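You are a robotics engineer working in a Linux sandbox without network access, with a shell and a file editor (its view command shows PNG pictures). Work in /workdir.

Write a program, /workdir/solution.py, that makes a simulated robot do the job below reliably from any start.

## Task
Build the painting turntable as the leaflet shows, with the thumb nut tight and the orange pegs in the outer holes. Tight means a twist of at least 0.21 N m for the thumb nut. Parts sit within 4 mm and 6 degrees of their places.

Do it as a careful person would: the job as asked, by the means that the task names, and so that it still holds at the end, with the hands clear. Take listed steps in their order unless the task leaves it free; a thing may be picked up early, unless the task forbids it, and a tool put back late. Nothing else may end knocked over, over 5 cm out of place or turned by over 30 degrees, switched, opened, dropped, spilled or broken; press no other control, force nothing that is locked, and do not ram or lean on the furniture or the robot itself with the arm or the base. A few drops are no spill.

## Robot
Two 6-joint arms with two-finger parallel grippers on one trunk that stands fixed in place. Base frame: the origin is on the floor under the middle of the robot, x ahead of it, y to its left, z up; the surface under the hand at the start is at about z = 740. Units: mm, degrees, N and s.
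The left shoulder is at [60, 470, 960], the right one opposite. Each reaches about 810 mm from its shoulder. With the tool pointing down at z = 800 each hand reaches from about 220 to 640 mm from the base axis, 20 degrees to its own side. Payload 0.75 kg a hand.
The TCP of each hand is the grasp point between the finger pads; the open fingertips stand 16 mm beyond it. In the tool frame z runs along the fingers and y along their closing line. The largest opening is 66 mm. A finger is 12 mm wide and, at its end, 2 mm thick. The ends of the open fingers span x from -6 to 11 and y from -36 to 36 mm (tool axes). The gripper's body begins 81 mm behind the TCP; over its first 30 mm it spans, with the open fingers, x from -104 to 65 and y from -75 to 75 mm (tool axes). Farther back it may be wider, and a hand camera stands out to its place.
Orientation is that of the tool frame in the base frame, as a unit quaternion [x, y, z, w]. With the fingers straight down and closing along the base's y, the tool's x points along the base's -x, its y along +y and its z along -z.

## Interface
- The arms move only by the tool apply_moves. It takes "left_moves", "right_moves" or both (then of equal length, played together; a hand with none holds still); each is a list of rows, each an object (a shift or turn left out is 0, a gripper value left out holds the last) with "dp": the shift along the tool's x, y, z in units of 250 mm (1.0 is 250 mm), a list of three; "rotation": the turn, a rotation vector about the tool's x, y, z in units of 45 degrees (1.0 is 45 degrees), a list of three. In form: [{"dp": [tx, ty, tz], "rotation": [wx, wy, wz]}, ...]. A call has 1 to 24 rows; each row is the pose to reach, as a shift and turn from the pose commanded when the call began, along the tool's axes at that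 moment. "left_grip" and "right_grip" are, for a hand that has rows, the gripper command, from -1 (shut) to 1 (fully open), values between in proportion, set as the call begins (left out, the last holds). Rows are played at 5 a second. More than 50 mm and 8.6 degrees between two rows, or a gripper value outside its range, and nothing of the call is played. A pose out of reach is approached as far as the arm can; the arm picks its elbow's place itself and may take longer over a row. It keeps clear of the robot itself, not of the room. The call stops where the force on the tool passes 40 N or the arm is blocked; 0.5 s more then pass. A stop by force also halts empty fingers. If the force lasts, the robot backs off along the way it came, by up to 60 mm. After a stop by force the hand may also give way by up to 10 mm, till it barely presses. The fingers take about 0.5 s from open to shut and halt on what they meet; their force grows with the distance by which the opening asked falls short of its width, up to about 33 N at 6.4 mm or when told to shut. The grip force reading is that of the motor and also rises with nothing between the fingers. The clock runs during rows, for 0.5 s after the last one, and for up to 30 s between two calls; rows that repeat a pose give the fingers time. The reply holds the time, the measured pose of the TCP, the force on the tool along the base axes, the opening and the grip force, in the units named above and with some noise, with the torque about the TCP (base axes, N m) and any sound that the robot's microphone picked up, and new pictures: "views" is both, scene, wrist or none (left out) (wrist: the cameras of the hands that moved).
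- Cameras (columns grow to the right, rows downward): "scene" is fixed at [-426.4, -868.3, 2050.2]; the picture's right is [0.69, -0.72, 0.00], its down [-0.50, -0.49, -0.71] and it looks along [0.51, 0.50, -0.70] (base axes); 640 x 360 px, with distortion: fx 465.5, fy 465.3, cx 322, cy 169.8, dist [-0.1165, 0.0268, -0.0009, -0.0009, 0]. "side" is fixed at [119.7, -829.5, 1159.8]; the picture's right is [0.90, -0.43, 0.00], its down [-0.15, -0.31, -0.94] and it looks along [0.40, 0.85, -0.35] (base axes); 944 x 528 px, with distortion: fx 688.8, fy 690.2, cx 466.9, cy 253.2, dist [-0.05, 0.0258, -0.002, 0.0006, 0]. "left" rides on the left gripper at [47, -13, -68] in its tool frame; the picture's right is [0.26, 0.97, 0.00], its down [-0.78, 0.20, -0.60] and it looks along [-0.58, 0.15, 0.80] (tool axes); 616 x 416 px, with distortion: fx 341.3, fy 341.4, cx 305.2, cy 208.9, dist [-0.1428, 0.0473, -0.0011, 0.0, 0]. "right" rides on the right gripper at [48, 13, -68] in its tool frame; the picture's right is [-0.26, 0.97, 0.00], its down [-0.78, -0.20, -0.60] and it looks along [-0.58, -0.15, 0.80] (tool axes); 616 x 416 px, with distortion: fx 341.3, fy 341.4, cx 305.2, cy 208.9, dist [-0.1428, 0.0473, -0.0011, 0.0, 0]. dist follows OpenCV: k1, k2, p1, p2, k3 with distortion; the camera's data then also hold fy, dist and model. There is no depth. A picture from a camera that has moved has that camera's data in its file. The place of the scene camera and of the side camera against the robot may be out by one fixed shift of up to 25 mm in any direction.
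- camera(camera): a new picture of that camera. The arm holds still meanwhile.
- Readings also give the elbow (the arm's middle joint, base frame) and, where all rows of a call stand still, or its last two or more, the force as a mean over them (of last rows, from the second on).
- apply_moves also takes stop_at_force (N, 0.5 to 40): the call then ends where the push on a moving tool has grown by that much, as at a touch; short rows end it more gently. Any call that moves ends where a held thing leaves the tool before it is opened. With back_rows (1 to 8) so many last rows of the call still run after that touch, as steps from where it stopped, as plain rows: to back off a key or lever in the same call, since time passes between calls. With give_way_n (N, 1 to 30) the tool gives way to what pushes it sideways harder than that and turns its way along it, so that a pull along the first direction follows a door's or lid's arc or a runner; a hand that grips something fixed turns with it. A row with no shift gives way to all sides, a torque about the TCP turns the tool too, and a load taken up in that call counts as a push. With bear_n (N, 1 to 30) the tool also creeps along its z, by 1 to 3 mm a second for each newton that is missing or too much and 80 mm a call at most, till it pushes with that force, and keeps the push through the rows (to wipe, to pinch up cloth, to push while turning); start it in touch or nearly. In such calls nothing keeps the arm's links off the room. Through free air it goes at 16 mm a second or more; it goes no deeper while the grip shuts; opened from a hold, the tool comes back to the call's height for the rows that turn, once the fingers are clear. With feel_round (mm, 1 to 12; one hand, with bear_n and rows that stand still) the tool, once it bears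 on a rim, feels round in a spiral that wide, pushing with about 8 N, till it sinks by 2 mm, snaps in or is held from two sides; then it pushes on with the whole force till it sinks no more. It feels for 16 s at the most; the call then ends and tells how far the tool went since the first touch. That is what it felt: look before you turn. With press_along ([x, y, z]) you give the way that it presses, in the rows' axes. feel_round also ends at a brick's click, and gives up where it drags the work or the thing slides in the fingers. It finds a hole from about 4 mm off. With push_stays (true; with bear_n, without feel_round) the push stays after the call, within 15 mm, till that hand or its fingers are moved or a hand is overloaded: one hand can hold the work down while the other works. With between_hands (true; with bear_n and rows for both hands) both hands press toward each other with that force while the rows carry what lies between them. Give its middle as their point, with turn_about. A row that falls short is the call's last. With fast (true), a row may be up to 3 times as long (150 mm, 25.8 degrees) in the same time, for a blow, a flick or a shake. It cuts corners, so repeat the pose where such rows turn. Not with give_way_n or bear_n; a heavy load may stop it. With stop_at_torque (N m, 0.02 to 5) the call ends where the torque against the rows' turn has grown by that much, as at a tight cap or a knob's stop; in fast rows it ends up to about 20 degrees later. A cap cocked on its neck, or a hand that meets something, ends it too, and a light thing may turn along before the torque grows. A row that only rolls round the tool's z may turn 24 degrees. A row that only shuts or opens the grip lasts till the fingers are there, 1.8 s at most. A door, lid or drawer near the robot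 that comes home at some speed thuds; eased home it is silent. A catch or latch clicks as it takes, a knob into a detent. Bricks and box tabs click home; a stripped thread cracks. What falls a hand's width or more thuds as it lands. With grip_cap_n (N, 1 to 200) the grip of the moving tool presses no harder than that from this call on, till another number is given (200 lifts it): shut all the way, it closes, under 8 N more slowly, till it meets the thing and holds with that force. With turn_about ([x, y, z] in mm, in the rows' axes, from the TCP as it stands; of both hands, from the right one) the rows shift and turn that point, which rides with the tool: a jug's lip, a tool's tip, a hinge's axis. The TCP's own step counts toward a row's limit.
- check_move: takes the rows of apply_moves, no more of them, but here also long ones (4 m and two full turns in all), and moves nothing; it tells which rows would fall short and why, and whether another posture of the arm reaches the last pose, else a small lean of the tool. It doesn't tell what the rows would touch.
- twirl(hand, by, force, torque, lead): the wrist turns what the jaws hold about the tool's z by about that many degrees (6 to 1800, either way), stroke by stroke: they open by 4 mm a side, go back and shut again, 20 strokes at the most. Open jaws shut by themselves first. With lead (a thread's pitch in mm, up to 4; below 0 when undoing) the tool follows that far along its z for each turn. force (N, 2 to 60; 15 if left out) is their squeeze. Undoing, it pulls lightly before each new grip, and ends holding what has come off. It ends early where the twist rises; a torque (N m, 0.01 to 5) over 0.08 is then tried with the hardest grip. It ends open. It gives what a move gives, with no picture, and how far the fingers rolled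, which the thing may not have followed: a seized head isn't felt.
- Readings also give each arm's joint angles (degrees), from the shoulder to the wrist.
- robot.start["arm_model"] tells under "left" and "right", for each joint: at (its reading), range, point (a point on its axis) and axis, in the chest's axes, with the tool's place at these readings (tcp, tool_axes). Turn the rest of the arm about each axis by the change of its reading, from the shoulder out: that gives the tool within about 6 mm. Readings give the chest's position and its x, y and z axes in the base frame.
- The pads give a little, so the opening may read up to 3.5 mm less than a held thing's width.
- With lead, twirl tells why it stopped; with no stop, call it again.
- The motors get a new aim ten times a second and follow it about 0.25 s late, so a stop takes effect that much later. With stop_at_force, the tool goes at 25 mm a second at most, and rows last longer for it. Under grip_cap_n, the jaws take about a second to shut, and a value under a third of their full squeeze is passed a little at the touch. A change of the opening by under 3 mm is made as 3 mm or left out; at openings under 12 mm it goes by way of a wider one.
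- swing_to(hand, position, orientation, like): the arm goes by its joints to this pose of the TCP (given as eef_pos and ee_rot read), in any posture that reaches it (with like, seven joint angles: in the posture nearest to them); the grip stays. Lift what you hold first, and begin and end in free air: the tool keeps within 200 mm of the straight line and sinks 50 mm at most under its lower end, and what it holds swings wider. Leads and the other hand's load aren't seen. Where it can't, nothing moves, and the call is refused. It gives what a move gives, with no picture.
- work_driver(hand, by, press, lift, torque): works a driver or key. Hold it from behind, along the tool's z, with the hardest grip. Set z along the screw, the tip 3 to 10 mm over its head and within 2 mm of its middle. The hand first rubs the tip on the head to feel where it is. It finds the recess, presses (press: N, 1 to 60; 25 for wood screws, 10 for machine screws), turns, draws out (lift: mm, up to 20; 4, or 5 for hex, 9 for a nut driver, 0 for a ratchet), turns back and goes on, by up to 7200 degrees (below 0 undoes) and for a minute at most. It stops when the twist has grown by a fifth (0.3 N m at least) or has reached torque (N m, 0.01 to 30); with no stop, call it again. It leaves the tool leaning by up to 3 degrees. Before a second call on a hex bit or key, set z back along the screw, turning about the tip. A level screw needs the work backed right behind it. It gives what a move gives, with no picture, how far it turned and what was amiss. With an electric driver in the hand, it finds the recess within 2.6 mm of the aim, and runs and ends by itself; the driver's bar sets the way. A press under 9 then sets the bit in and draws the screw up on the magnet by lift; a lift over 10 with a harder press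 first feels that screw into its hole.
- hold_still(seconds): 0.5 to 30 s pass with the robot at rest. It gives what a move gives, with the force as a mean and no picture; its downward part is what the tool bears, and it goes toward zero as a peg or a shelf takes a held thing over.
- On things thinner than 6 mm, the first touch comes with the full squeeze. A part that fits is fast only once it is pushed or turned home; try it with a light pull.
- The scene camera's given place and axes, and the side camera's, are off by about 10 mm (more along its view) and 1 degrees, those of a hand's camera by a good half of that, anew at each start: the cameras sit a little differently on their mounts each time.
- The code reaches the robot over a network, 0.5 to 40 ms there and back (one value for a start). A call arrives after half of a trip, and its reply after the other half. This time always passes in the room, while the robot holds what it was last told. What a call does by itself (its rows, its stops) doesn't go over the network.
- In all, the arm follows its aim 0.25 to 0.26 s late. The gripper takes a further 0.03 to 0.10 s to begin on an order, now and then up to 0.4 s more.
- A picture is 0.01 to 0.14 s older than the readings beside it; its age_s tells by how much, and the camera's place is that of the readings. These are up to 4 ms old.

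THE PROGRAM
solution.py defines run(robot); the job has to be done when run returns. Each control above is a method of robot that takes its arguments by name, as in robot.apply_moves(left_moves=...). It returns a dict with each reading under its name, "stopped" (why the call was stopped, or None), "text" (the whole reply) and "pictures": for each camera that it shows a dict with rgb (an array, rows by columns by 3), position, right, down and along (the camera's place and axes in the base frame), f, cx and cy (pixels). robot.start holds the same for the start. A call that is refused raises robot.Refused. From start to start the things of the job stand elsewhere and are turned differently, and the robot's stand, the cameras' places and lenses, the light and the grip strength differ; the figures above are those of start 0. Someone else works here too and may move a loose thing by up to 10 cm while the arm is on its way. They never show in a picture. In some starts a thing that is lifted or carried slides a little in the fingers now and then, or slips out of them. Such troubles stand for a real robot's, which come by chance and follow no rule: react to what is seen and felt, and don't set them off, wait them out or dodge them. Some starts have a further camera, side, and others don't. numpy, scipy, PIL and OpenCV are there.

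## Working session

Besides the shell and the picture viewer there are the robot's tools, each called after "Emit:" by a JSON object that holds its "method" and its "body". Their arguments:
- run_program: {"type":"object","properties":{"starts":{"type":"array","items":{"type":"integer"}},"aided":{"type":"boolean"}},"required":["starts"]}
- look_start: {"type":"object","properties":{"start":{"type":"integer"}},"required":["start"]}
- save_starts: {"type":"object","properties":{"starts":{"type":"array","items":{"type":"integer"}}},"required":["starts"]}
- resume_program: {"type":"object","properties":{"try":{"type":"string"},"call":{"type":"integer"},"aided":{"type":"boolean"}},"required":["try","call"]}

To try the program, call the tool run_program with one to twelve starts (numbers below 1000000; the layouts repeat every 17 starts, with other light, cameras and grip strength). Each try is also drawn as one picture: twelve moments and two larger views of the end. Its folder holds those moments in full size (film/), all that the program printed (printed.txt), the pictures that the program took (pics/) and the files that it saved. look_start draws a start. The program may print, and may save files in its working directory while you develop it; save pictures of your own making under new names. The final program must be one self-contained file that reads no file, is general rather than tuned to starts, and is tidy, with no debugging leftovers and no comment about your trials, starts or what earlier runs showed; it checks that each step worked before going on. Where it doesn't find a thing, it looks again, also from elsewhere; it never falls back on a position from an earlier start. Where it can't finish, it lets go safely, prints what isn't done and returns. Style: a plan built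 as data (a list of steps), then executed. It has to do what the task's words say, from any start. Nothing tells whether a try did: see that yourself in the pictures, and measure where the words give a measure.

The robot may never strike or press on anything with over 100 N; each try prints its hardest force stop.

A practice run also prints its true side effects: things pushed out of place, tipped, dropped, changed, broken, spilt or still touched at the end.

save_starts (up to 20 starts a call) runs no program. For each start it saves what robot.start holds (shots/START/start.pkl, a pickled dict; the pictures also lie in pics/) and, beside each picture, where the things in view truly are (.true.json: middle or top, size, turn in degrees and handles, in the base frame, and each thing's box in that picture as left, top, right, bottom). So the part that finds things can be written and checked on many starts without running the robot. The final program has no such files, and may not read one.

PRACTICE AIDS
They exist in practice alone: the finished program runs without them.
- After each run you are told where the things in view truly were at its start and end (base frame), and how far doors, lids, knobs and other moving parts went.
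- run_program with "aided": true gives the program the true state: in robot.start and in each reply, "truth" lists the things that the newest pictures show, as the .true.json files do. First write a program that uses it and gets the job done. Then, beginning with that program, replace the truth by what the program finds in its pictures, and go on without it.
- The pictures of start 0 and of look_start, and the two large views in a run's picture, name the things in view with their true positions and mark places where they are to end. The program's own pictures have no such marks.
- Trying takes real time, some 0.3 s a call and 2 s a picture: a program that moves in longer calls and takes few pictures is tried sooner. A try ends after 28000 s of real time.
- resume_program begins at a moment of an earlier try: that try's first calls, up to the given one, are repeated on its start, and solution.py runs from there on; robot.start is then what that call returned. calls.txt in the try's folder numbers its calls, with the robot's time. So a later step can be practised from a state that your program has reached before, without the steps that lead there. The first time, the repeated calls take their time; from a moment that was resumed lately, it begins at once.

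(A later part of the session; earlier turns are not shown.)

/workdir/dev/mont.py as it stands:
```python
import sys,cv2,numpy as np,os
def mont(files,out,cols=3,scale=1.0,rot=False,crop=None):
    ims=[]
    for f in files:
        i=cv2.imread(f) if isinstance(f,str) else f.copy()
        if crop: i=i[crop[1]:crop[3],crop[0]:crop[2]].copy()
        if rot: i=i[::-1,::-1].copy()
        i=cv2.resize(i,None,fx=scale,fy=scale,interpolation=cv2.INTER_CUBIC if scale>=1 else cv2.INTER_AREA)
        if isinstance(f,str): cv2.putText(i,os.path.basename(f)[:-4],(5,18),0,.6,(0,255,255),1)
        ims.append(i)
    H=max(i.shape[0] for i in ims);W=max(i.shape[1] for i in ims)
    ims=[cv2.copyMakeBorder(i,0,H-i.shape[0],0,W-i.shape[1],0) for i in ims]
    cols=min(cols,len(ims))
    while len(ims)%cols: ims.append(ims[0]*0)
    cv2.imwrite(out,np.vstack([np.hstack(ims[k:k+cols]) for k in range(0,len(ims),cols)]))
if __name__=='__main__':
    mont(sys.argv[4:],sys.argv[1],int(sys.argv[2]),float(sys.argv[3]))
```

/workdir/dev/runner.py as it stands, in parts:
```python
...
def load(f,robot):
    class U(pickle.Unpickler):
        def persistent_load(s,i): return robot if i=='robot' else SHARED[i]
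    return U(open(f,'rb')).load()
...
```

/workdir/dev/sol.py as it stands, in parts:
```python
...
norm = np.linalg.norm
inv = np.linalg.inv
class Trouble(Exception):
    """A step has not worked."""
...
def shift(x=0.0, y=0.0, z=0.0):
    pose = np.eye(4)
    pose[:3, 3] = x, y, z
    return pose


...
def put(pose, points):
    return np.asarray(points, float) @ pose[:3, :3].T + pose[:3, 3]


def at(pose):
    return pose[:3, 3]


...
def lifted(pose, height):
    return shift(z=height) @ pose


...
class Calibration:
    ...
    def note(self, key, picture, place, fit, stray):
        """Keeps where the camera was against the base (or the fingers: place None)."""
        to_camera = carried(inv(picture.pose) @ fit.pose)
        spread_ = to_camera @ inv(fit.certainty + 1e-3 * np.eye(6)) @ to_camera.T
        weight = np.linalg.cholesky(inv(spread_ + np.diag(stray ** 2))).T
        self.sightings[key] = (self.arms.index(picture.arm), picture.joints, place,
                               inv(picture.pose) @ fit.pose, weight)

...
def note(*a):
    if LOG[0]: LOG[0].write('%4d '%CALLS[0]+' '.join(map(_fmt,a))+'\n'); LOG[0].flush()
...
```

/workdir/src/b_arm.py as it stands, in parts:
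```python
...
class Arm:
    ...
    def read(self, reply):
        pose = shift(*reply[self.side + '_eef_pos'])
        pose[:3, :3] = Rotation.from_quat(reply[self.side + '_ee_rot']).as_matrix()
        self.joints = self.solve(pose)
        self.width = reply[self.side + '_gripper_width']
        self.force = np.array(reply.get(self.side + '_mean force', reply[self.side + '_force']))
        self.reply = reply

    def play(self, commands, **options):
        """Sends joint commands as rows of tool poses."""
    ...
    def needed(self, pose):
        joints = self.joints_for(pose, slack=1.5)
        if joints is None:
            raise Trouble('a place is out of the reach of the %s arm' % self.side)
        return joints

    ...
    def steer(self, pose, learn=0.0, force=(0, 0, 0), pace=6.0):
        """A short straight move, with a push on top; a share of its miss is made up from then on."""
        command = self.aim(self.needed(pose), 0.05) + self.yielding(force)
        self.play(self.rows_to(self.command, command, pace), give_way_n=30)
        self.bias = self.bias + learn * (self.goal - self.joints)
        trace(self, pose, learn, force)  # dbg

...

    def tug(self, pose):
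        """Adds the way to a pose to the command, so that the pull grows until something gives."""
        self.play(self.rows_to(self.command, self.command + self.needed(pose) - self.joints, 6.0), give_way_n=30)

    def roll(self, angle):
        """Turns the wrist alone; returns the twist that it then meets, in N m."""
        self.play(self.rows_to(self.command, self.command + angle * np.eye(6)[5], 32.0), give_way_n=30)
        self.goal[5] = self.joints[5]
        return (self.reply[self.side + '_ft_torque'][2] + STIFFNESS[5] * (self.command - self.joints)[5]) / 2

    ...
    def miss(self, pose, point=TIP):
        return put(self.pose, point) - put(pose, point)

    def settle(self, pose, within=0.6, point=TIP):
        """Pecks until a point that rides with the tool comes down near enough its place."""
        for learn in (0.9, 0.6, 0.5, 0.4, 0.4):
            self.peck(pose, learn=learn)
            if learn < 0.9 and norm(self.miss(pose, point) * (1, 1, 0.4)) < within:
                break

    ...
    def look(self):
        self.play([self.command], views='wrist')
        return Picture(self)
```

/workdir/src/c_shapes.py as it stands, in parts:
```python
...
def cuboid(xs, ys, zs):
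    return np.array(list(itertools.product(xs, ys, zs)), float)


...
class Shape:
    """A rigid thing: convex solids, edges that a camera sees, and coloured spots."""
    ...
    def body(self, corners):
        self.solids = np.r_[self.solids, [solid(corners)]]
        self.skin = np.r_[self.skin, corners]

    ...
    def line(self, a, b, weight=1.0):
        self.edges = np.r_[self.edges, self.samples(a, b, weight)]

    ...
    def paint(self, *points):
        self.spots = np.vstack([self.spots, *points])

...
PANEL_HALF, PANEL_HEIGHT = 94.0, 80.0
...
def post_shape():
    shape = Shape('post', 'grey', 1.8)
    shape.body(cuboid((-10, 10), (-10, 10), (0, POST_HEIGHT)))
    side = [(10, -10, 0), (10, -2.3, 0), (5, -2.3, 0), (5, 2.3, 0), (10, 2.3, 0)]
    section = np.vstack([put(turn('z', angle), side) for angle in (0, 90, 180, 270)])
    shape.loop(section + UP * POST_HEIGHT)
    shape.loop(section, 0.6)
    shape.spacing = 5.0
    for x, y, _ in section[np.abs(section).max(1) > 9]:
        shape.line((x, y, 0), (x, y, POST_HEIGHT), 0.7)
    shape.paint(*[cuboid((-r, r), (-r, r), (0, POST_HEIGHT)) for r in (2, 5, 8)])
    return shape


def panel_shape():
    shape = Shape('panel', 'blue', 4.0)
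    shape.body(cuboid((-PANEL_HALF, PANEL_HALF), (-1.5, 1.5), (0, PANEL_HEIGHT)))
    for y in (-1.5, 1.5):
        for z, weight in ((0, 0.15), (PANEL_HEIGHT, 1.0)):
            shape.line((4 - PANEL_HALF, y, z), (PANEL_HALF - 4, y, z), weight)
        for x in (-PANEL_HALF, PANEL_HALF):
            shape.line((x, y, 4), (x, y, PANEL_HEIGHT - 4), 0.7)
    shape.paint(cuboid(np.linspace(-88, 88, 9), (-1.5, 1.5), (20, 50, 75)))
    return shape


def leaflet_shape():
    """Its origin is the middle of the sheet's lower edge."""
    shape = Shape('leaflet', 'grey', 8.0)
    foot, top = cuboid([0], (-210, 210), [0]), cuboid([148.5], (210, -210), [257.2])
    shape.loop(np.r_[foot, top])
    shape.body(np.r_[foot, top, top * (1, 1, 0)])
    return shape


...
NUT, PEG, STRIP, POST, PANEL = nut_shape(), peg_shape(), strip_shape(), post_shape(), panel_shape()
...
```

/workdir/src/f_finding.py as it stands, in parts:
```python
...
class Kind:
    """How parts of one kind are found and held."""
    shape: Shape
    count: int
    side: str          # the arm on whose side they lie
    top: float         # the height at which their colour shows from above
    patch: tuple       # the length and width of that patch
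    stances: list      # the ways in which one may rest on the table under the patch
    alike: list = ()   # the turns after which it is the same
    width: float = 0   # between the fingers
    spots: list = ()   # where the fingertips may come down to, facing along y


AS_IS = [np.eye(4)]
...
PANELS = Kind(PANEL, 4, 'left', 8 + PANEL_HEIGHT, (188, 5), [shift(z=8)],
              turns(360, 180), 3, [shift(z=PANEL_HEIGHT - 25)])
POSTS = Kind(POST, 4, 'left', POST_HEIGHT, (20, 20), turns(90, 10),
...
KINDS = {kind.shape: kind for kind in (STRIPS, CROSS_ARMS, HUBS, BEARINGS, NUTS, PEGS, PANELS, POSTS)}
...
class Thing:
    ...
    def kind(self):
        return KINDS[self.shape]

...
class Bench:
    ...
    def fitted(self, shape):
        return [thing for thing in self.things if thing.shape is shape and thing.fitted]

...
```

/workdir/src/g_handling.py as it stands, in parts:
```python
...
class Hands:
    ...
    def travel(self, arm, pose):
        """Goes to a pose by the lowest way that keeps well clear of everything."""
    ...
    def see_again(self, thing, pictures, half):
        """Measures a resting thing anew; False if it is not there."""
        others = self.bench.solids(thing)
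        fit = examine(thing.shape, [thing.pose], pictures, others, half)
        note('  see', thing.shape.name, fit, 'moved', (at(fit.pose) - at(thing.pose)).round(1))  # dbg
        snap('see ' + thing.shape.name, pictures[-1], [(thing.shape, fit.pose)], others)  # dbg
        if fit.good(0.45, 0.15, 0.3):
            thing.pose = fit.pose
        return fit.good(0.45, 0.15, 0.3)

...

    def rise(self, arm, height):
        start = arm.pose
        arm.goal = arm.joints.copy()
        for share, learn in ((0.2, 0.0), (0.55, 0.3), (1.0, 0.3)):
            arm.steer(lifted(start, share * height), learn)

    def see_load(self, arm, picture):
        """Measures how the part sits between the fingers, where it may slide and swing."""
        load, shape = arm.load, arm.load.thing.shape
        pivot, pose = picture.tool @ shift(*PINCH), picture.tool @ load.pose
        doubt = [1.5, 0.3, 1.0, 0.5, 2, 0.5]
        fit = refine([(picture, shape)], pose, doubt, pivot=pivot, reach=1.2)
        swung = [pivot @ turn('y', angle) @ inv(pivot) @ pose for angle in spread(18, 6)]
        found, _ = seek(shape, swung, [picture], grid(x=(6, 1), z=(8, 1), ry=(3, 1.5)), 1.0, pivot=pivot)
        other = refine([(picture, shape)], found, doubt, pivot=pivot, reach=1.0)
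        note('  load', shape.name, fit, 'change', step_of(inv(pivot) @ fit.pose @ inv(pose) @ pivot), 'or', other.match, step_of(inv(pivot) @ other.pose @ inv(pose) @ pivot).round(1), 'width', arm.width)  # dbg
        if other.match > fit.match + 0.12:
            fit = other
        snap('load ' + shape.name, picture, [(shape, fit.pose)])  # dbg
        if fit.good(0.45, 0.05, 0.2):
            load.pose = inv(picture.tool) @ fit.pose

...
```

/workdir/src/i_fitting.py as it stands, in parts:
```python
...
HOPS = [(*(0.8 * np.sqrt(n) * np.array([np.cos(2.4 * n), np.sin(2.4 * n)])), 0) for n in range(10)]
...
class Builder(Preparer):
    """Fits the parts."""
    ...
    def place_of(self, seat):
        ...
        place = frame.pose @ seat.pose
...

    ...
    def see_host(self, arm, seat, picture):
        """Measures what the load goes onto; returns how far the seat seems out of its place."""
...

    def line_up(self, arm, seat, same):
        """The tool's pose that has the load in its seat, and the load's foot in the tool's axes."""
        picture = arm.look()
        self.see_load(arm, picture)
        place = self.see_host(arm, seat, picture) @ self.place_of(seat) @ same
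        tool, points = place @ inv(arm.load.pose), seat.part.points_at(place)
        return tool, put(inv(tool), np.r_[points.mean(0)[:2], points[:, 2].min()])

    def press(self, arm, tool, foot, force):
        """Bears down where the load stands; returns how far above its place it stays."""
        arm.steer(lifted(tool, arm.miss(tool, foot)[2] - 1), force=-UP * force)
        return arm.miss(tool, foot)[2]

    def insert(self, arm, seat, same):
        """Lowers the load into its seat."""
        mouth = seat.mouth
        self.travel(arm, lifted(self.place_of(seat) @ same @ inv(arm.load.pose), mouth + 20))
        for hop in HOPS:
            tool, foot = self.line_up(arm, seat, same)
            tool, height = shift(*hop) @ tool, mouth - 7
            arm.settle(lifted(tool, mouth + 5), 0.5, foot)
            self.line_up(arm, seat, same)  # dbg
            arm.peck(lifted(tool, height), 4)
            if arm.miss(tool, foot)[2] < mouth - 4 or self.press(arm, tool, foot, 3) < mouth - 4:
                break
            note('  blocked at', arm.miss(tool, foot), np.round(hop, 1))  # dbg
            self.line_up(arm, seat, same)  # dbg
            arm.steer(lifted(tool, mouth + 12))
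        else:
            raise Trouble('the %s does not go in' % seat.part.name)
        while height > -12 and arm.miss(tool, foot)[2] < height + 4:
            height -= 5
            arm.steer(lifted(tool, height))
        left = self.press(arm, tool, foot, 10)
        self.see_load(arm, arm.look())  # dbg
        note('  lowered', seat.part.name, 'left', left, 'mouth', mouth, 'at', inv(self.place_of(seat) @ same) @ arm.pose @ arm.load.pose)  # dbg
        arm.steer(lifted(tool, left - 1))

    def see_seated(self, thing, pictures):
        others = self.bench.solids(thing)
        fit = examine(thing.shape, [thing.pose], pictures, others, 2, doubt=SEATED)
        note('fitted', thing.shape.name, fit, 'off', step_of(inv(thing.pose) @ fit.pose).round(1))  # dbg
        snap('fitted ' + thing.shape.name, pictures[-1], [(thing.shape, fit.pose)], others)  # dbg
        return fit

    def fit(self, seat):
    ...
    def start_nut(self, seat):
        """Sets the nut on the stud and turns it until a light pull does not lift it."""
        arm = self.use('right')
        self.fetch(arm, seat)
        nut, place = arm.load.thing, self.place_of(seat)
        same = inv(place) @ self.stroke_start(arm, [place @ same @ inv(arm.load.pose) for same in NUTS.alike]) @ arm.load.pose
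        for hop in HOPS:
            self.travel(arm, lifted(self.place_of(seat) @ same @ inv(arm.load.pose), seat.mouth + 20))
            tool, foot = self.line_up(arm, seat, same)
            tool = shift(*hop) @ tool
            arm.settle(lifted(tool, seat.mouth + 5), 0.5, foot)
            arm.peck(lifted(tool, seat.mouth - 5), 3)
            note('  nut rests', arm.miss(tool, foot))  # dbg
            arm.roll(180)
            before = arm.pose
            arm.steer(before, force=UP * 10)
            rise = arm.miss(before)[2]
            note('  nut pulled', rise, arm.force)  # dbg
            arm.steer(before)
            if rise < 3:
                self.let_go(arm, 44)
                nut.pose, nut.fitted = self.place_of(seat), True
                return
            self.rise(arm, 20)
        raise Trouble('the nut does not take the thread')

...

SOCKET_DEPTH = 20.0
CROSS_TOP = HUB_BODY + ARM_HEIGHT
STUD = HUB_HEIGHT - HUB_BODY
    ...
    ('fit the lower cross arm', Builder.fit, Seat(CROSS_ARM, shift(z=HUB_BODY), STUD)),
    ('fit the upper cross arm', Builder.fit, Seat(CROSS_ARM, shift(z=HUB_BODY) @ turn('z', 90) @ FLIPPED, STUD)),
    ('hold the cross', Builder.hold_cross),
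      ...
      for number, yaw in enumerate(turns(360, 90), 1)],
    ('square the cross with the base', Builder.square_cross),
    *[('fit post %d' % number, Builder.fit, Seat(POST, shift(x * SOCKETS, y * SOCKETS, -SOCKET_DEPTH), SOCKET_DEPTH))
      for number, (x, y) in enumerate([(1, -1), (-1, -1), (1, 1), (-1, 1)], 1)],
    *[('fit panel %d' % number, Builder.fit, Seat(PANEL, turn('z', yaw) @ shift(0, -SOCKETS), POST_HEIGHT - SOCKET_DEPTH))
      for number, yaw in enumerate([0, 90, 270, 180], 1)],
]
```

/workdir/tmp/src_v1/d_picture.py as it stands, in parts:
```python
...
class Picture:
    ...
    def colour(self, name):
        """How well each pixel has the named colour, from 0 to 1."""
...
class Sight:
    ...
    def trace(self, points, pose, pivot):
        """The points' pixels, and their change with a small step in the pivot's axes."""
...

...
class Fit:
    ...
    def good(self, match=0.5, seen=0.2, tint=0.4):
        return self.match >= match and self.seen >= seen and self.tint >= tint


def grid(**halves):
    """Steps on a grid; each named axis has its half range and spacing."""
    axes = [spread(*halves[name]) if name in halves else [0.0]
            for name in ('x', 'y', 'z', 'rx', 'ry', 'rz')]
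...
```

View /workdir/tmp/a.png

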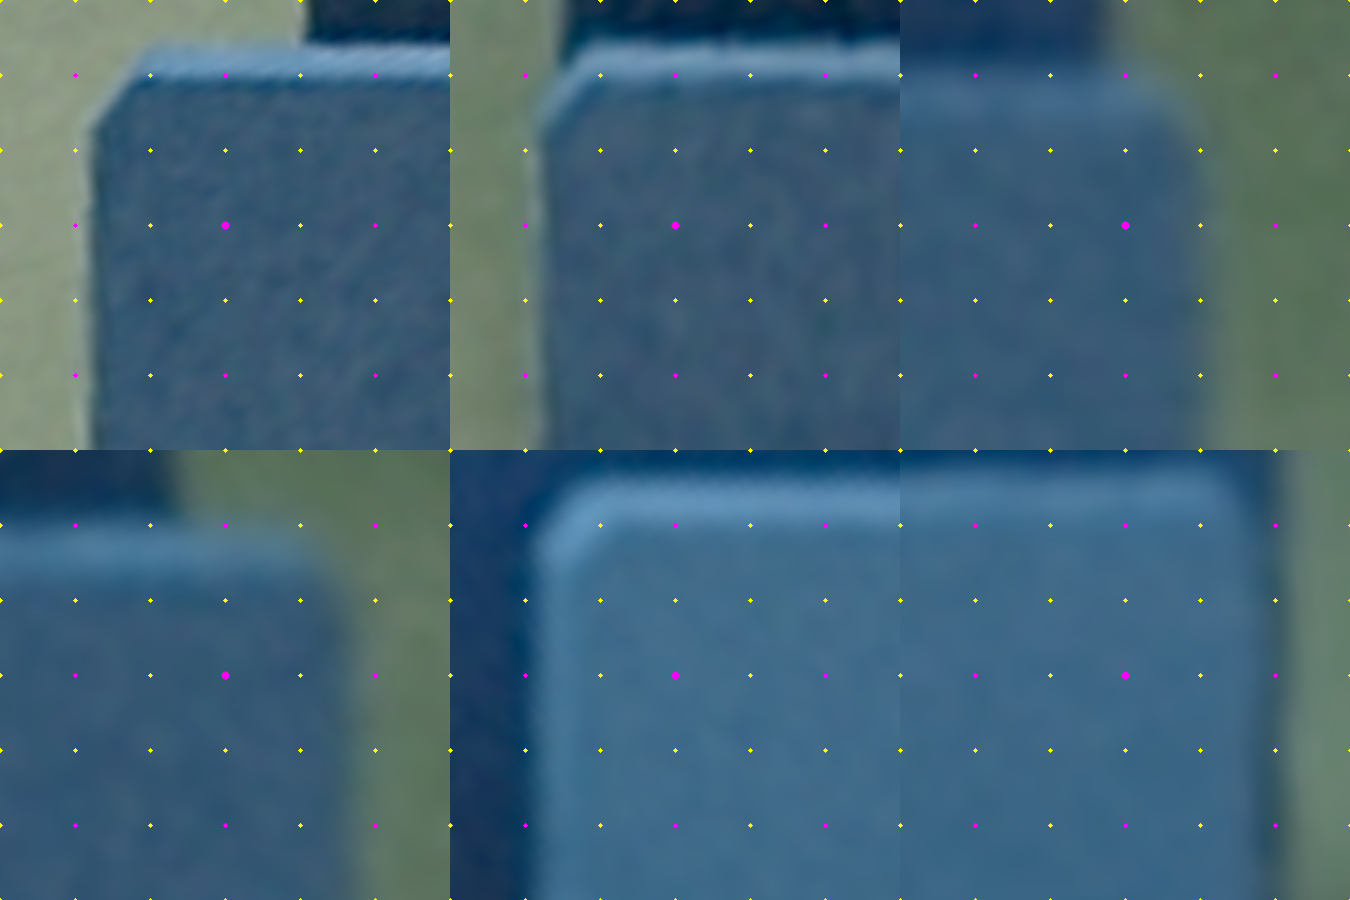

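```bash
cd /workdir; python3 - <<'E'
def sub(p,a,b,n=1):
    s=open(p).read(); assert s.count(a)>=1,(p,a); open(p,'w').write(s.replace(a,b))
def cut(p,a,z,b):
    s=open(p).read(); i=s.index(a); j=s.index(z,i); open(p,'w').write(s[:i]+b+s[j:])
p='src/c_shapes.py'
cut(p,"def panel_shape","def leaflet_shape",'''def panel_shape():
    shape = Shape('panel', 'blue', 4.0)
    half = np.array([(PANEL_HALF - 4, 0, 0), (PANEL_HALF, 0, 4), (PANEL_HALF, 0, PANEL_HEIGHT - 4),
                     (PANEL_HALF - 4, 0, PANEL_HEIGHT)])
    faces = [np.r_[half, half[::-1] * (-1, 1, 1)] + (0, y, 0) for y in (-1.5, 1.5)]
    shape.body(np.vstack(faces))
    for face in faces:
        for a, b, weight in zip(face, np.roll(face, -1, 0), (1, 0.7, 1, 1, 1, 0.7, 1, 0.3)):
            shape.line(a, b, weight)
    shape.spacing = 1.5
    for a, b in zip(*faces):
        shape.line(a, b)
    shape.paint(cuboid(np.linspace(-88, 88, 9), (-1.5, 1.5), (20, 50, 75)))
    return shape


''')
sub(p,"side = [(10, -10, 0), (10, -2.3, 0), (5, -2.3, 0), (5, 2.3, 0), (10, 2.3, 0)]","side = [(10, -10, 0), (10, -2.4, 0), (5, -2.4, 0), (5, 2.4, 0), (10, 2.4, 0)]")
p='src/b_arm.py'
cut(p,"    def tug(","    def tug(",'''    def sink(self, pose, heights, sways=0.0):
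        """Goes straight on through these heights above a pose, with the wrist rolled by the sways."""
        path = np.array([self.needed(lifted(pose, height)) for height in heights])
        rows = self.command + path - path[0] + np.outer(sways, np.eye(6)[5])
        self.play(list(rows[1:]), give_way_n=30)
        self.goal = path[-1]
        trace(self, lifted(pose, heights[-1]), 0, 0)  # dbg

''')
sub(p,"""if learn < 0.9 and norm(self.miss(pose, point) * (1, 1, 0.4)) < within:""","""if learn < 0.9 and norm(self.miss(pose, point) * (1, 1, 0.25), axis=-1).max() < within:""")
p='src/f_finding.py'
sub(p,"""facing along y
""","""facing along y
    feet: tuple = ((0, 0, 0),)   # the points that must enter its seat
""")
sub(p,"[shift(z=PANEL_HEIGHT - 25)])","[shift(z=PANEL_HEIGHT - 22)], ((-92, 0, 0), (92, 0, 0)))")
p='src/g_handling.py'
sub(p,"""        if fit.good(0.45, 0.15, 0.3):
            thing.pose = fit.pose
        return fit.good(0.45, 0.15, 0.3)""","""        if fit.sure(0.15):
            thing.pose = fit.pose
        return fit.sure(0.15)""")
sub(p,"if fit.good(0.45, 0.05, 0.2):","if fit.sure(0.05):")
cut(p,"    def rise(","    def see_load",'''    def rise(self, arm, height):
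        start = arm.pose
        arm.goal = arm.joints.copy()
        arm.steer(lifted(start, 8))
        for step in np.linspace(8, height, int(np.ceil((height - 8) / 18)) + 1)[1:]:
            arm.steer(lifted(start, step), 0.3)

''')
p='src/d_picture.py'
sub(p,"""self.tint >= tint
""","""self.tint >= tint

    def sure(self, seen):
        \"\"\"Enough for a thing that is expected there; glare may hide its colour.\"\"\"
        return self.good(0.45, seen, 0.25) or self.good(0.6, seen, 0.0)
""")
p='src/i_fitting.py'
cut(p,"    def line_up","    def see_seated",'''    def line_up(self, arm, seat, same):
        """Measures the load and its seat; returns the pose that the load must get."""
        picture = arm.look()
        self.see_load(arm, picture)
        return self.see_host(arm, seat, picture) @ self.place_of(seat) @ same

    def height(self, arm, place):
        """How far the load is above its place."""
        feet = arm.load.thing.kind.feet
        return (put(arm.pose @ arm.load.pose, feet) - put(place, feet))[:, 2].max()

    def enter(self, arm, seat, place):
        """Leads the load into the mouth of its seat; a panel sways so that each end finds its groove."""
        tool, feet = place @ inv(arm.load.pose), put(arm.load.pose, KINDS[seat.part].feet)
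        arm.settle(lifted(tool, seat.mouth + 6), 0.5, feet)
        start = self.height(arm, place)
        note('  above', arm.miss(tool, feet).round(1).tolist())  # dbg
        self.see_host(arm, seat, arm.look())  # dbg
        if seat.part is PANEL:
            arm.sink(tool, np.linspace(start, seat.mouth - 12, 49), 1.8 * np.sin(np.arange(49) * np.pi / 4))
        else:
            arm.sink(tool, np.linspace(start, seat.mouth - 8, 5))
        if self.height(arm, place) > seat.mouth - 5 and arm.force[2] < 6:
            arm.sink(tool, np.linspace(seat.mouth - 8, seat.mouth - 12, 3))
        self.see_load(arm, arm.look())
        note('  entered to', self.height(arm, place), 'of', seat.mouth, inv(place) @ arm.pose @ arm.load.pose, arm.force)  # dbg
        return self.height(arm, place) < seat.mouth - 4.5

    def lower(self, arm, seat, place):
        """Pushes the load down until it goes no further; tells whether it is then home."""
        tool, aim = place @ inv(arm.load.pose), self.height(arm, place)
        arm.steer(lifted(tool, aim - 3))
        aim -= 3
        while aim > -10 and self.height(arm, place) < aim + 6:
            step = np.clip(aim / 2, 4, 18)
            arm.sink(tool, np.linspace(aim, aim - step, 4))
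            aim -= step
        self.see_load(arm, arm.look())
        left = self.height(arm, place)
        note('  lowered to', left, 'aim', aim, inv(place) @ arm.pose @ arm.load.pose, arm.force)  # dbg
        arm.sink(tool, np.linspace(aim, left - 1, 3))
        return left < 2.5

    def insert(self, arm, seat, same):
        self.travel(arm, lifted(self.place_of(seat) @ same @ inv(arm.load.pose), seat.mouth + 20))
        for hop in HOPS:
            place = shift(*hop) @ self.line_up(arm, seat, same)
            if self.enter(arm, seat, place) and self.lower(arm, seat, place):
                return
            self.rise(arm, seat.mouth + 22 - self.height(arm, place))
        raise Trouble('the %s does not go in' % seat.part.name)

''')
cut(p,"            tool, foot = self.line_up(arm, seat, same)\n","            arm.roll(180)",'''            tool, feet = shift(*hop) @ self.line_up(arm, seat, same) @ inv(arm.load.pose), at(arm.load.pose)
            arm.settle(lifted(tool, seat.mouth + 6), 0.5, feet)
            arm.sink(tool, np.linspace(arm.miss(tool, feet)[2], seat.mouth - 5, 5))
            note('  nut rests', arm.miss(tool, feet))  # dbg
''')
sub(p,"SOCKET_DEPTH = 20.0","SOCKET_DEPTH = 16.0\nPOST_TILTS = (0, -12, 12, -24, -36, -46)")
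sub(p,"-SOCKET_DEPTH), SOCKET_DEPTH))","-SOCKET_DEPTH), SOCKET_DEPTH, POST_TILTS))")
sub(p,"FLIPPED, STUD))","FLIPPED, STUD - 6))")
sub(p,"""    ('square the cross with the base', Builder.square_cross),
""","")
sub(p,"""180], 1)],
""","""180], 1)],
    ('square the cross with the base', Builder.square_cross),
""")
E
python3 build.py; ls runs/032_start5/*.pkl; cat > dev/cfg.json <<'E'
{"state":"/workdir/runs/032_start5/state_22_323.pkl","first":21,"last":25,"do":["for t in b.bench.fitted(POST): t.pose=lifted(t.pose,4)"]}
E
grep -c . runs/032_start5/calls.txt; head -3 runs/032_start5/calls.txt
```

```text
runs/032_start5/state_19_222.pkl
runs/032_start5/state_20_258.pkl
runs/032_start5/state_21_291.pkl
runs/032_start5/state_22_323.pkl
341
1 2.3 s apply_moves
2 4.2 s apply_moves
3 4.9 s apply_moves
```

Emit:
{"method": "resume_program", "body": {"try": "032_start5", "call": 323}}

```text
start 5: the program ran to its end; ended at 672 s after 45 calls; force stops 0; side effects: spin panel is still touched; picture: runs/033_start5/film.png
truly, at the start (base frame, mm): ball bearing middle [398.0, 79.0, 744.0], turned 139.0 degrees; turntable hub middle [290.0, -99.0, 764.0], turned -37.0 degrees; cross arm middle [452.0, -211.0, 746.0], turned -19.0 degrees; cross arm middle [682.0, -297.0, 746.0], turned -15.0 degrees; canvas peg middle [411.0, -319.0, 756.0], turned 104.0 degrees; grooved post middle [458.0, 407.0, 788.0], turned -81.0 degrees; splash panel middle [471.0, 308.0, 788.0], turned 11.0 degrees; canvas peg middle [418.0, -372.0, 756.0], turned -11.0 degrees; grooved post middle [624.0, 318.0, 788.0], turned -72.0 degrees; splash panel middle [478.0, 273.0, 788.0], turned 11.0 degrees; canvas peg middle [549.0, -140.0, 756.0], turned -7.0 degrees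; grooved post middle [659.0, 256.0, 788.0], turned -86.0 degrees; splash panel middle [485.0, 237.0, 788.0], turned 11.0 degrees; canvas peg middle [637.0, -160.0, 756.0], turned -155.0 degrees; grooved post middle [654.0, 420.0, 788.0], turned -106.0 degrees; splash panel middle [491.0, 202.0, 788.0], turned 11.0 degrees
truly, at the end (base frame, mm): ball bearing middle [271.0, -176.0, 744.0], turned 4.0 degrees; turntable hub middle [321.0, -300.0, 764.0], turned -59.0 degrees; cross arm middle [452.0, -211.0, 746.0], turned -19.0 degrees; cross arm middle [682.0, -297.0, 746.0], turned -15.0 degrees; canvas peg middle [411.0, -319.0, 756.0], turned 104.0 degrees; grooved post middle [424.0, -62.0, 800.0], turned -5.0 degrees; splash panel middle [333.0, -55.0, 907.0], turned -5.0 degrees; canvas peg middle [418.0, -372.0, 756.0], turned -11.0 degrees; grooved post middle [225.0, -46.0, 800.0], turned 176.0 degrees; splash panel middle [478.0, 273.0, 788.0], turned 11.0 degrees; canvas peg middle [549.0, -140.0, 756.0], turned -7.0 degrees; grooved post middle [241.0, 153.0, 800.0], turned 85.0 degrees; splash panel middle [485.0, 238.0, 788.0], turned 11.0 degrees; canvas peg middle [637.0, -160.0, 756.0], turned -155.0 degrees; grooved post middle [440.0, 138.0, 800.0], turned 175.0 degrees; splash panel middle [491.0, 203.0, 788.0], turned 11.0 degrees
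failed in step 21 l.py", line 1723, in enter
    arm.settle(lifted(tool, seat.mouth + 6), 0.5, feet)
    ~~~~~~~~~~^^^^^^^^^^^^^^^^^^^^^^^^^^^^^^^^^^^^^^^^^
  File "/workdir/dev/sol.py", line 287, in settle
    self.peck(pose, learn=learn)
    ~~~~~~~~~^^^^^^^^^^^^^^^^^^^
  File "/workdir/dev/sol.py", line 249, in peck
    path = [self.needed(lifted(pose, height)) for height in heights]
            ~~~~~~~~~~~^^^^^^^^^^^^^^^^^^^^^^
  File "/workdir/dev/sol.py", line 227, in needed
    raise Trouble('a place is out of the reach of the %s arm' % self.side)
sol.Trouble: a place is out of the reach of the left arm
```

```bash
cd /workdir; cat runs/033_start5/log.txt | cut -c1-210 | head -190
```

```text
 323 === step 21 fit panel 1 wall 0 cpu 1
 323   travel left 0 2.00 9.30
 326   post [(224.1 -46.4 752.1 y-4.7 l0.2) m0.55 s1.00 t1.00] top [-99.8 -99.7  79.9]
 326   travel left 0 5.00 25.00
 328   post [(423.6 -61.7 752.1 y-4.3 l0.9) m0.78 s1.00 t1.00] top [  99.6 -101.5   79.8]
 328   grasp panel (471.0 306.2 749.1 y10.5 l0.0) tool (470.6 306.1 824.1 y-169.5 l168.0) cost 7.66 opening 25
 329   travel left 900 4.40 25.00
 331   see panel [(467.4 306.0 749.2 y10.9 l0.0) m0.94 s0.60 t0.17] moved [-3.6 -0.2  0.1]
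 332       . l z850.4 e [ 0.4 -3.   0.5] r [-0.7  0.2  0.2] dq [-0.01  0.11 -0.34 -0.93  0.04  0.35] tr [-0.2  0.4  0.4  0.5  0.  -0.5] F [ 1. -1.  2.]  
 333       . l z850.4 e [ 0.1 -0.1  0.2] r [ 0.2 -0.   0.2] dq [-0.09  0.05 -0.13  0.23  0.19 -0.38] tr [-0.1  0.4  0.5  0.1 -0.2 -0.1] F [ 0. -0.  1.]  
 334   see panel [(466.5 305.9 750.1 y10.8 l0.0) m0.94 s0.62 t0.14] moved [-1.  -0.1  1. ]
 336       . l z825.1 e [0.5 0.5 0.4] r [ 0.   0.2 -0.1] dq [ 0.13  0.06 -0.23 -0.21  0.3   0.37] tr [-0.3  0.3  0.7  0.4 -0.4 -0.6] F [ 1. -1.  2.] hold 
 337   shut 1.80 28.40 error [ 0.7  -0.35  0.27  0.03 -0.17 -0.07]
 338       . l z833.1 e [-1.5  0.1 -1.8] r [0.1 0.2 0.1] dq [-0.06  0.12  0.19 -0.03 -0.04 -0.15] tr [-0.1 -1.1 -0.3  0.2  0.2  0.1] F [ 0. -0. -3.] hold 
 339       . l z849.1 e [-1.6  1.  -2.3] r [0.1 0.3 0.1] dq [ 0.03  0.13  0.29  0.01 -0.11 -0.05] tr [-0.2 -1.1 -0.4  0.1  0.2 -0. ] F [-0. -1. -4.]  
 340       . l z865.1 e [-0.6  1.1 -1.5] r [ 0.2  0.2 -0.1] dq [0.07 0.14 0.09 0.09 0.02 0.14] tr [-0.2 -1.2 -0.2  0.   0.1 -0.2] F [ 0.  0. -4.]  
 341   load panel [(466.4 308.1 788.5 y10.7 l0.7) m1.00 s0.12 t0.24] change [-0.01  0.03 -0.02  0.09 -0.7  -0.09] or 1.00 [-0.   0.  -0.   0.1 -0.7 -0.1] width 1.80
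 341   travel left 870 3.40 16.60
 343   load panel [(322.7 -52.3 861.5 y-5.0 l1.0) m0.44 s0.12 t0.00] change [ 0.03 -0.06  0.08  0.13  0.06  0.02] or 1.00 [ 1.1  0.   3.3 -0.1  0.9  0. ] width 1.80
 343   host post [(423.6 -62.6 752.1 y-4.3 l0.9) m0.84 s0.10 t1.00] change [ 0.02 -0.84 -0.   -0.02 -0.    0.02]
 344       . l z933.1 e [ 1.2  1.7 -6.5] r [1.  0.1 0.1] dq [ 0.06  0.83 -0.36  0.33  0.42  0.07] tr [-0.3 -1.9  0.7 -0.1 -0.5 -0.4] F [  4. -13.   1.]  
 345       . l z933.1 e [-0.7  0.2 -1.5] r [ 0.5 -0.3 -0.2] dq [-0.22  0.28 -0.21  0.46  0.28  0.06] tr [-0.  -2.1  0.9 -0.5 -0.7 -0.4] F [  6. -13.   0.]  
 346       . l z933.1 e [-0.1  0.3 -0.3] r [-0.3 -0.   0.2] dq [ 0.03 -0.57  1.13 -0.1  -0.82 -0.33] tr [-0.2 -1.5 -0.4 -0.3  0.2 -0.1] F [  6. -13.   1.]  
 346   above [[-0.2, -0.4, 85.7], [-0.1, 0.2, 85.8]]
 347   host post [(423.7 -62.3 752.1 y-4.3 l0.9) m0.65 s0.09 t1.00] change [ 0.11 -0.59 -0.   -0.01 -0.    0.03]
 349       . l z915.1 e [ 1.4 -0.6  7.2] r [-1.1 -0.7  0.6] dq [ 0.   -1.19  0.99  0.29 -0.92 -0.76] tr [-0.1 -0.8 -0.3 -0.7  0.4  0.4] F [ 4. -9.  2.] hold 
 350       . l z915.1 e [ 1.3 -0.9  4.5] r [-1.  -0.8  0.4] dq [-0.05 -1.19  1.53  0.4  -1.5  -0.71] tr [-0.1 -0.8 -0.  -0.7  0.2  0.2] F [  3. -10.   4.] hold 
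 351   load panel [(327.5 -57.3 840.1 y-4.2 l2.5) m0.98 s0.12 t0.08] change [ 0.22 -0.08  0.55 -0.38 -1.5  -0.24] or 0.98 [ 0.1 -0.  -0.8 -0.2 -6.1  0.1] width 1.80
 351   entered to 75.71 of 80.00 (4.0 -1.5 71.9 y0.7 l2.5) [ 3.8  -9.72  3.31]
 352       . l z927.5 e [ 0.3  0.7 -1.2] r [ 0.1 -0.1 -0.1] dq [ 0.01 -0.18  0.59  0.14 -0.36  0.07] tr [-0.1 -1.6 -0.9 -0.5  0.4 -0.1] F [ 1. -2. -3.] hold 
 353       . l z936.7 e [ 0.7  0.6 -1.5] r [-0.  -0.2 -0.2] dq [ 0.02 -0.37  1.01  0.2  -0.77  0.08] tr [-0.2  0.  -1.3 -0.5  0.8 -0.1] F [-2.  6. -3.]  
 354       . l z945.8 e [0.7 0.5 1.2] r [-0.1 -0.2 -0.1] dq [ 0.03 -0.43  0.63  0.14 -0.43  0.02] tr [-0.2  0.2 -1.2 -0.5  0.7 -0.1] F [-3.  8. -3.]  
 355   load panel [(328.6 -57.2 867.7 y-4.5 l2.9) m0.90 s0.12 t0.03] change [ 0.01  0.03  0.02  0.19 -0.08  0.06] or 0.66 [-5.1  0.1  7.9 -0.3 14.4 -0.2] width 1.80
 355   host post [(423.5 -62.4 752.1 y-4.4 l0.9) m0.78 s0.18 t1.00] change [-0.1  -0.64 -0.   -0.01  0.   -0.06]
 356       . l z933.7 e [ 0.3  0.4 -1. ] r [ 0.1 -0.  -0. ] dq [ 0.03  0.02  0.15  0.05 -0.07  0.03] tr [-0.2 -1.5 -0.4 -0.5  0.2 -0.3] F [  4. -13.   1.]  
 357       . l z933.7 e [-0.1 -0.3  0.5] r [0.  0.  0.1] dq [-0.02  0.16 -0.39  0.01  0.25 -0.07] tr [-0.2 -1.7 -0.  -0.5 -0.  -0.2] F [  5. -13.   1.]  
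 357   above [[-0.1, -0.4, 86.5], [-0.1, -0.2, 86.5]]
 358   host post [(423.7 -62.0 752.1 y-4.3 l0.9) m0.85 s0.05 t1.00] change [ 0.11 -0.25 -0.   -0.01 -0.    0.01]
 360       . l z915.7 e [ 1.  -0.7  7.4] r [-0.6 -0.3  0.4] dq [ 0.03 -0.44 -0.53  0.08  0.34 -0.28] tr [-0.2 -1.1  0.2 -0.5 -0.2 -0. ] F [ 2. -8.  1.] hold 
 361       . l z915.7 e [ 1.6 -1.5  5.6] r [-0.8 -0.4  0.1] dq [ 0.06 -0.48 -0.08  0.07 -0.34 -0.12] tr [-0.2 -1.1  0.6 -0.5 -0.3 -0.3] F [  5. -10.   4.] hold 
 362   load panel [(325.8 -56.9 841.6 y-4.8 l1.3) m0.94 s0.12 t0.09] change [ 0.07  0.03  0.17 -0.11 -0.6  -0.04] or 0.69 [ 3.  -0.1 -4.7  0.1 -8.8  0.1] width 1.80
 362   entered to 75.12 of 80.00 (2.9 -2.0 73.4 y0.2 l1.3) [ 3.57 -9.8   3.49]
 363       . l z920.0 e [ 0.2 -0.5  4.8] r [-0.3 -0.3  0.2] dq [-0.05 -0.2  -0.5   0.13  0.37 -0.17] tr [-0.1 -0.  -0.2 -0.7 -0.1  0.1] F [-4. 10. -2.] hold 
 364       . l z902.0 e [ 1.  -2.8  9.4] r [-1.  -0.3  0.1] dq [-0.   -0.32 -1.15 -0.07  0.45 -0.03] tr [-0.2  0.1  0.5 -0.5 -0.2 -0. ] F [ 0. -3.  4.] hold 
 365   load panel [(324.8 -58.6 830.4 y-4.7 l1.5) m0.57 s0.12 t0.14] change [ 0.07 -0.09  0.27 -0.11 -0.72 -0.26] or 0.81 [  1.9  -0.1  -3.8   0.1 -14.7   0.2] width 1.80
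 365   lowered to 91.92 aim 54.12 (15.6 -3.9 67.8 y0.1 l15.2) [ 0.44 -3.6   4.35]
 366       . l z938.8 e [-0.3  0.2  3.7] r [-0.4 -0.4 -0. ] dq [-0.08 -0.94  1.13  0.17 -0.69 -0.13] tr [-0.1  0.7 -1.8 -0.7  1.   0.1] F [-4. 11. -1.] hold 
 367       . l z950.5 e [-0.1 -0.5 -1.4] r [ 0.  -0.  -0.1] dq [-0.03  0.07  0.13 -0.   -0.21 -0.01] tr [-0.1 -0.3 -0.8 -0.6  0.5 -0. ] F [ 0.  0. -1.] hold 
 368   load panel [(338.7 -57.3 874.6 y-4.7 l16.1) m0.42 s0.11 t0.32] change [-0.2  -0.31  0.61  0.03 -1.08 -0.31] or 0.70 [-0.  -0.2  5.3  0.1  1.8  0.1] width 1.80
 368   host post [(423.7 -62.5 752.1 y-4.3 l0.9) m0.68 s0.11 t1.00] change [ 0.13 -0.71 -0.   -0.02 -0.    0.01]
 368 Traceback (most recent call last):
  File "/workdir/dev/runner.py", line 43, in run
    try: PLAN[i][1](b,*PLAN[i][2:])
         ~~~~~~~~~~^^^^^^^^^^^^^^^^
  File "/workdir/dev/sol.py", line 1778, in fit
    self.insert(arm, seat, inv(self.place_of(seat)) @ place)
    ~~~~~~~~~~~^^^^^^^^^^^^^^^^^^^^^^^^^^^^^^^^^^^^^^^^^^^^^
  File "/workdir/dev/sol.py", line 1756, in insert
    if self.enter(arm, seat, place) and self.lower(arm, seat, place):
       ~~~~~~~~~~^^^^^^^^^^^^^^^^^^
  File "/workdir/dev/sol.py", line 1723, in enter
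    arm.settle(lifted(tool, seat.mouth + 6), 0.5, feet)
    ~~~~~~~~~~^^^^^^^^^^^^^^^^^^^^^^^^^^^^^^^^^^^^^^^^^
  File "/workdir/dev/sol.py", line 287, in settle
    self.peck(pose, learn=learn)
    ~~~~~~~~~^^^^^^^^^^^^^^^^^^^
  File "/workdir/dev/sol.py", line 249, in peck
    path = [self.needed(lifted(pose, height)) for height in heights]
            ~~~~~~~~~~~^^^^^^^^^^^^^^^^^^^^^^
  File "/workdir/dev/sol.py", line 227, in needed
    raise Trouble('a place is out of the reach of the %s arm' % self.side)
sol.Trouble: a place is out of the reach of the left arm
```

```bash
cd /workdir; cd runs/033_start5/snaps; ls *.jpg; python3 /workdir/dev/mont.py /workdir/tmp/m.jpg 2 0.7 0343_host.jpg 0347_host.jpg 0351_load_panel.jpg 0362_load_panel.jpg 0365_load_panel.jpg 0368_load_panel.jpg
```

```text
0326_post.jpg
0328_post.jpg
0331_see_panel.jpg
0334_see_panel.jpg
0341_load_panel.jpg
0343_host.jpg
0343_load_panel.jpg
0347_host.jpg
0351_load_panel.jpg
0355_host.jpg
0355_load_panel.jpg
0358_host.jpg
0362_load_panel.jpg
0365_load_panel.jpg
0368_host.jpg
0368_load_panel.jpg
```

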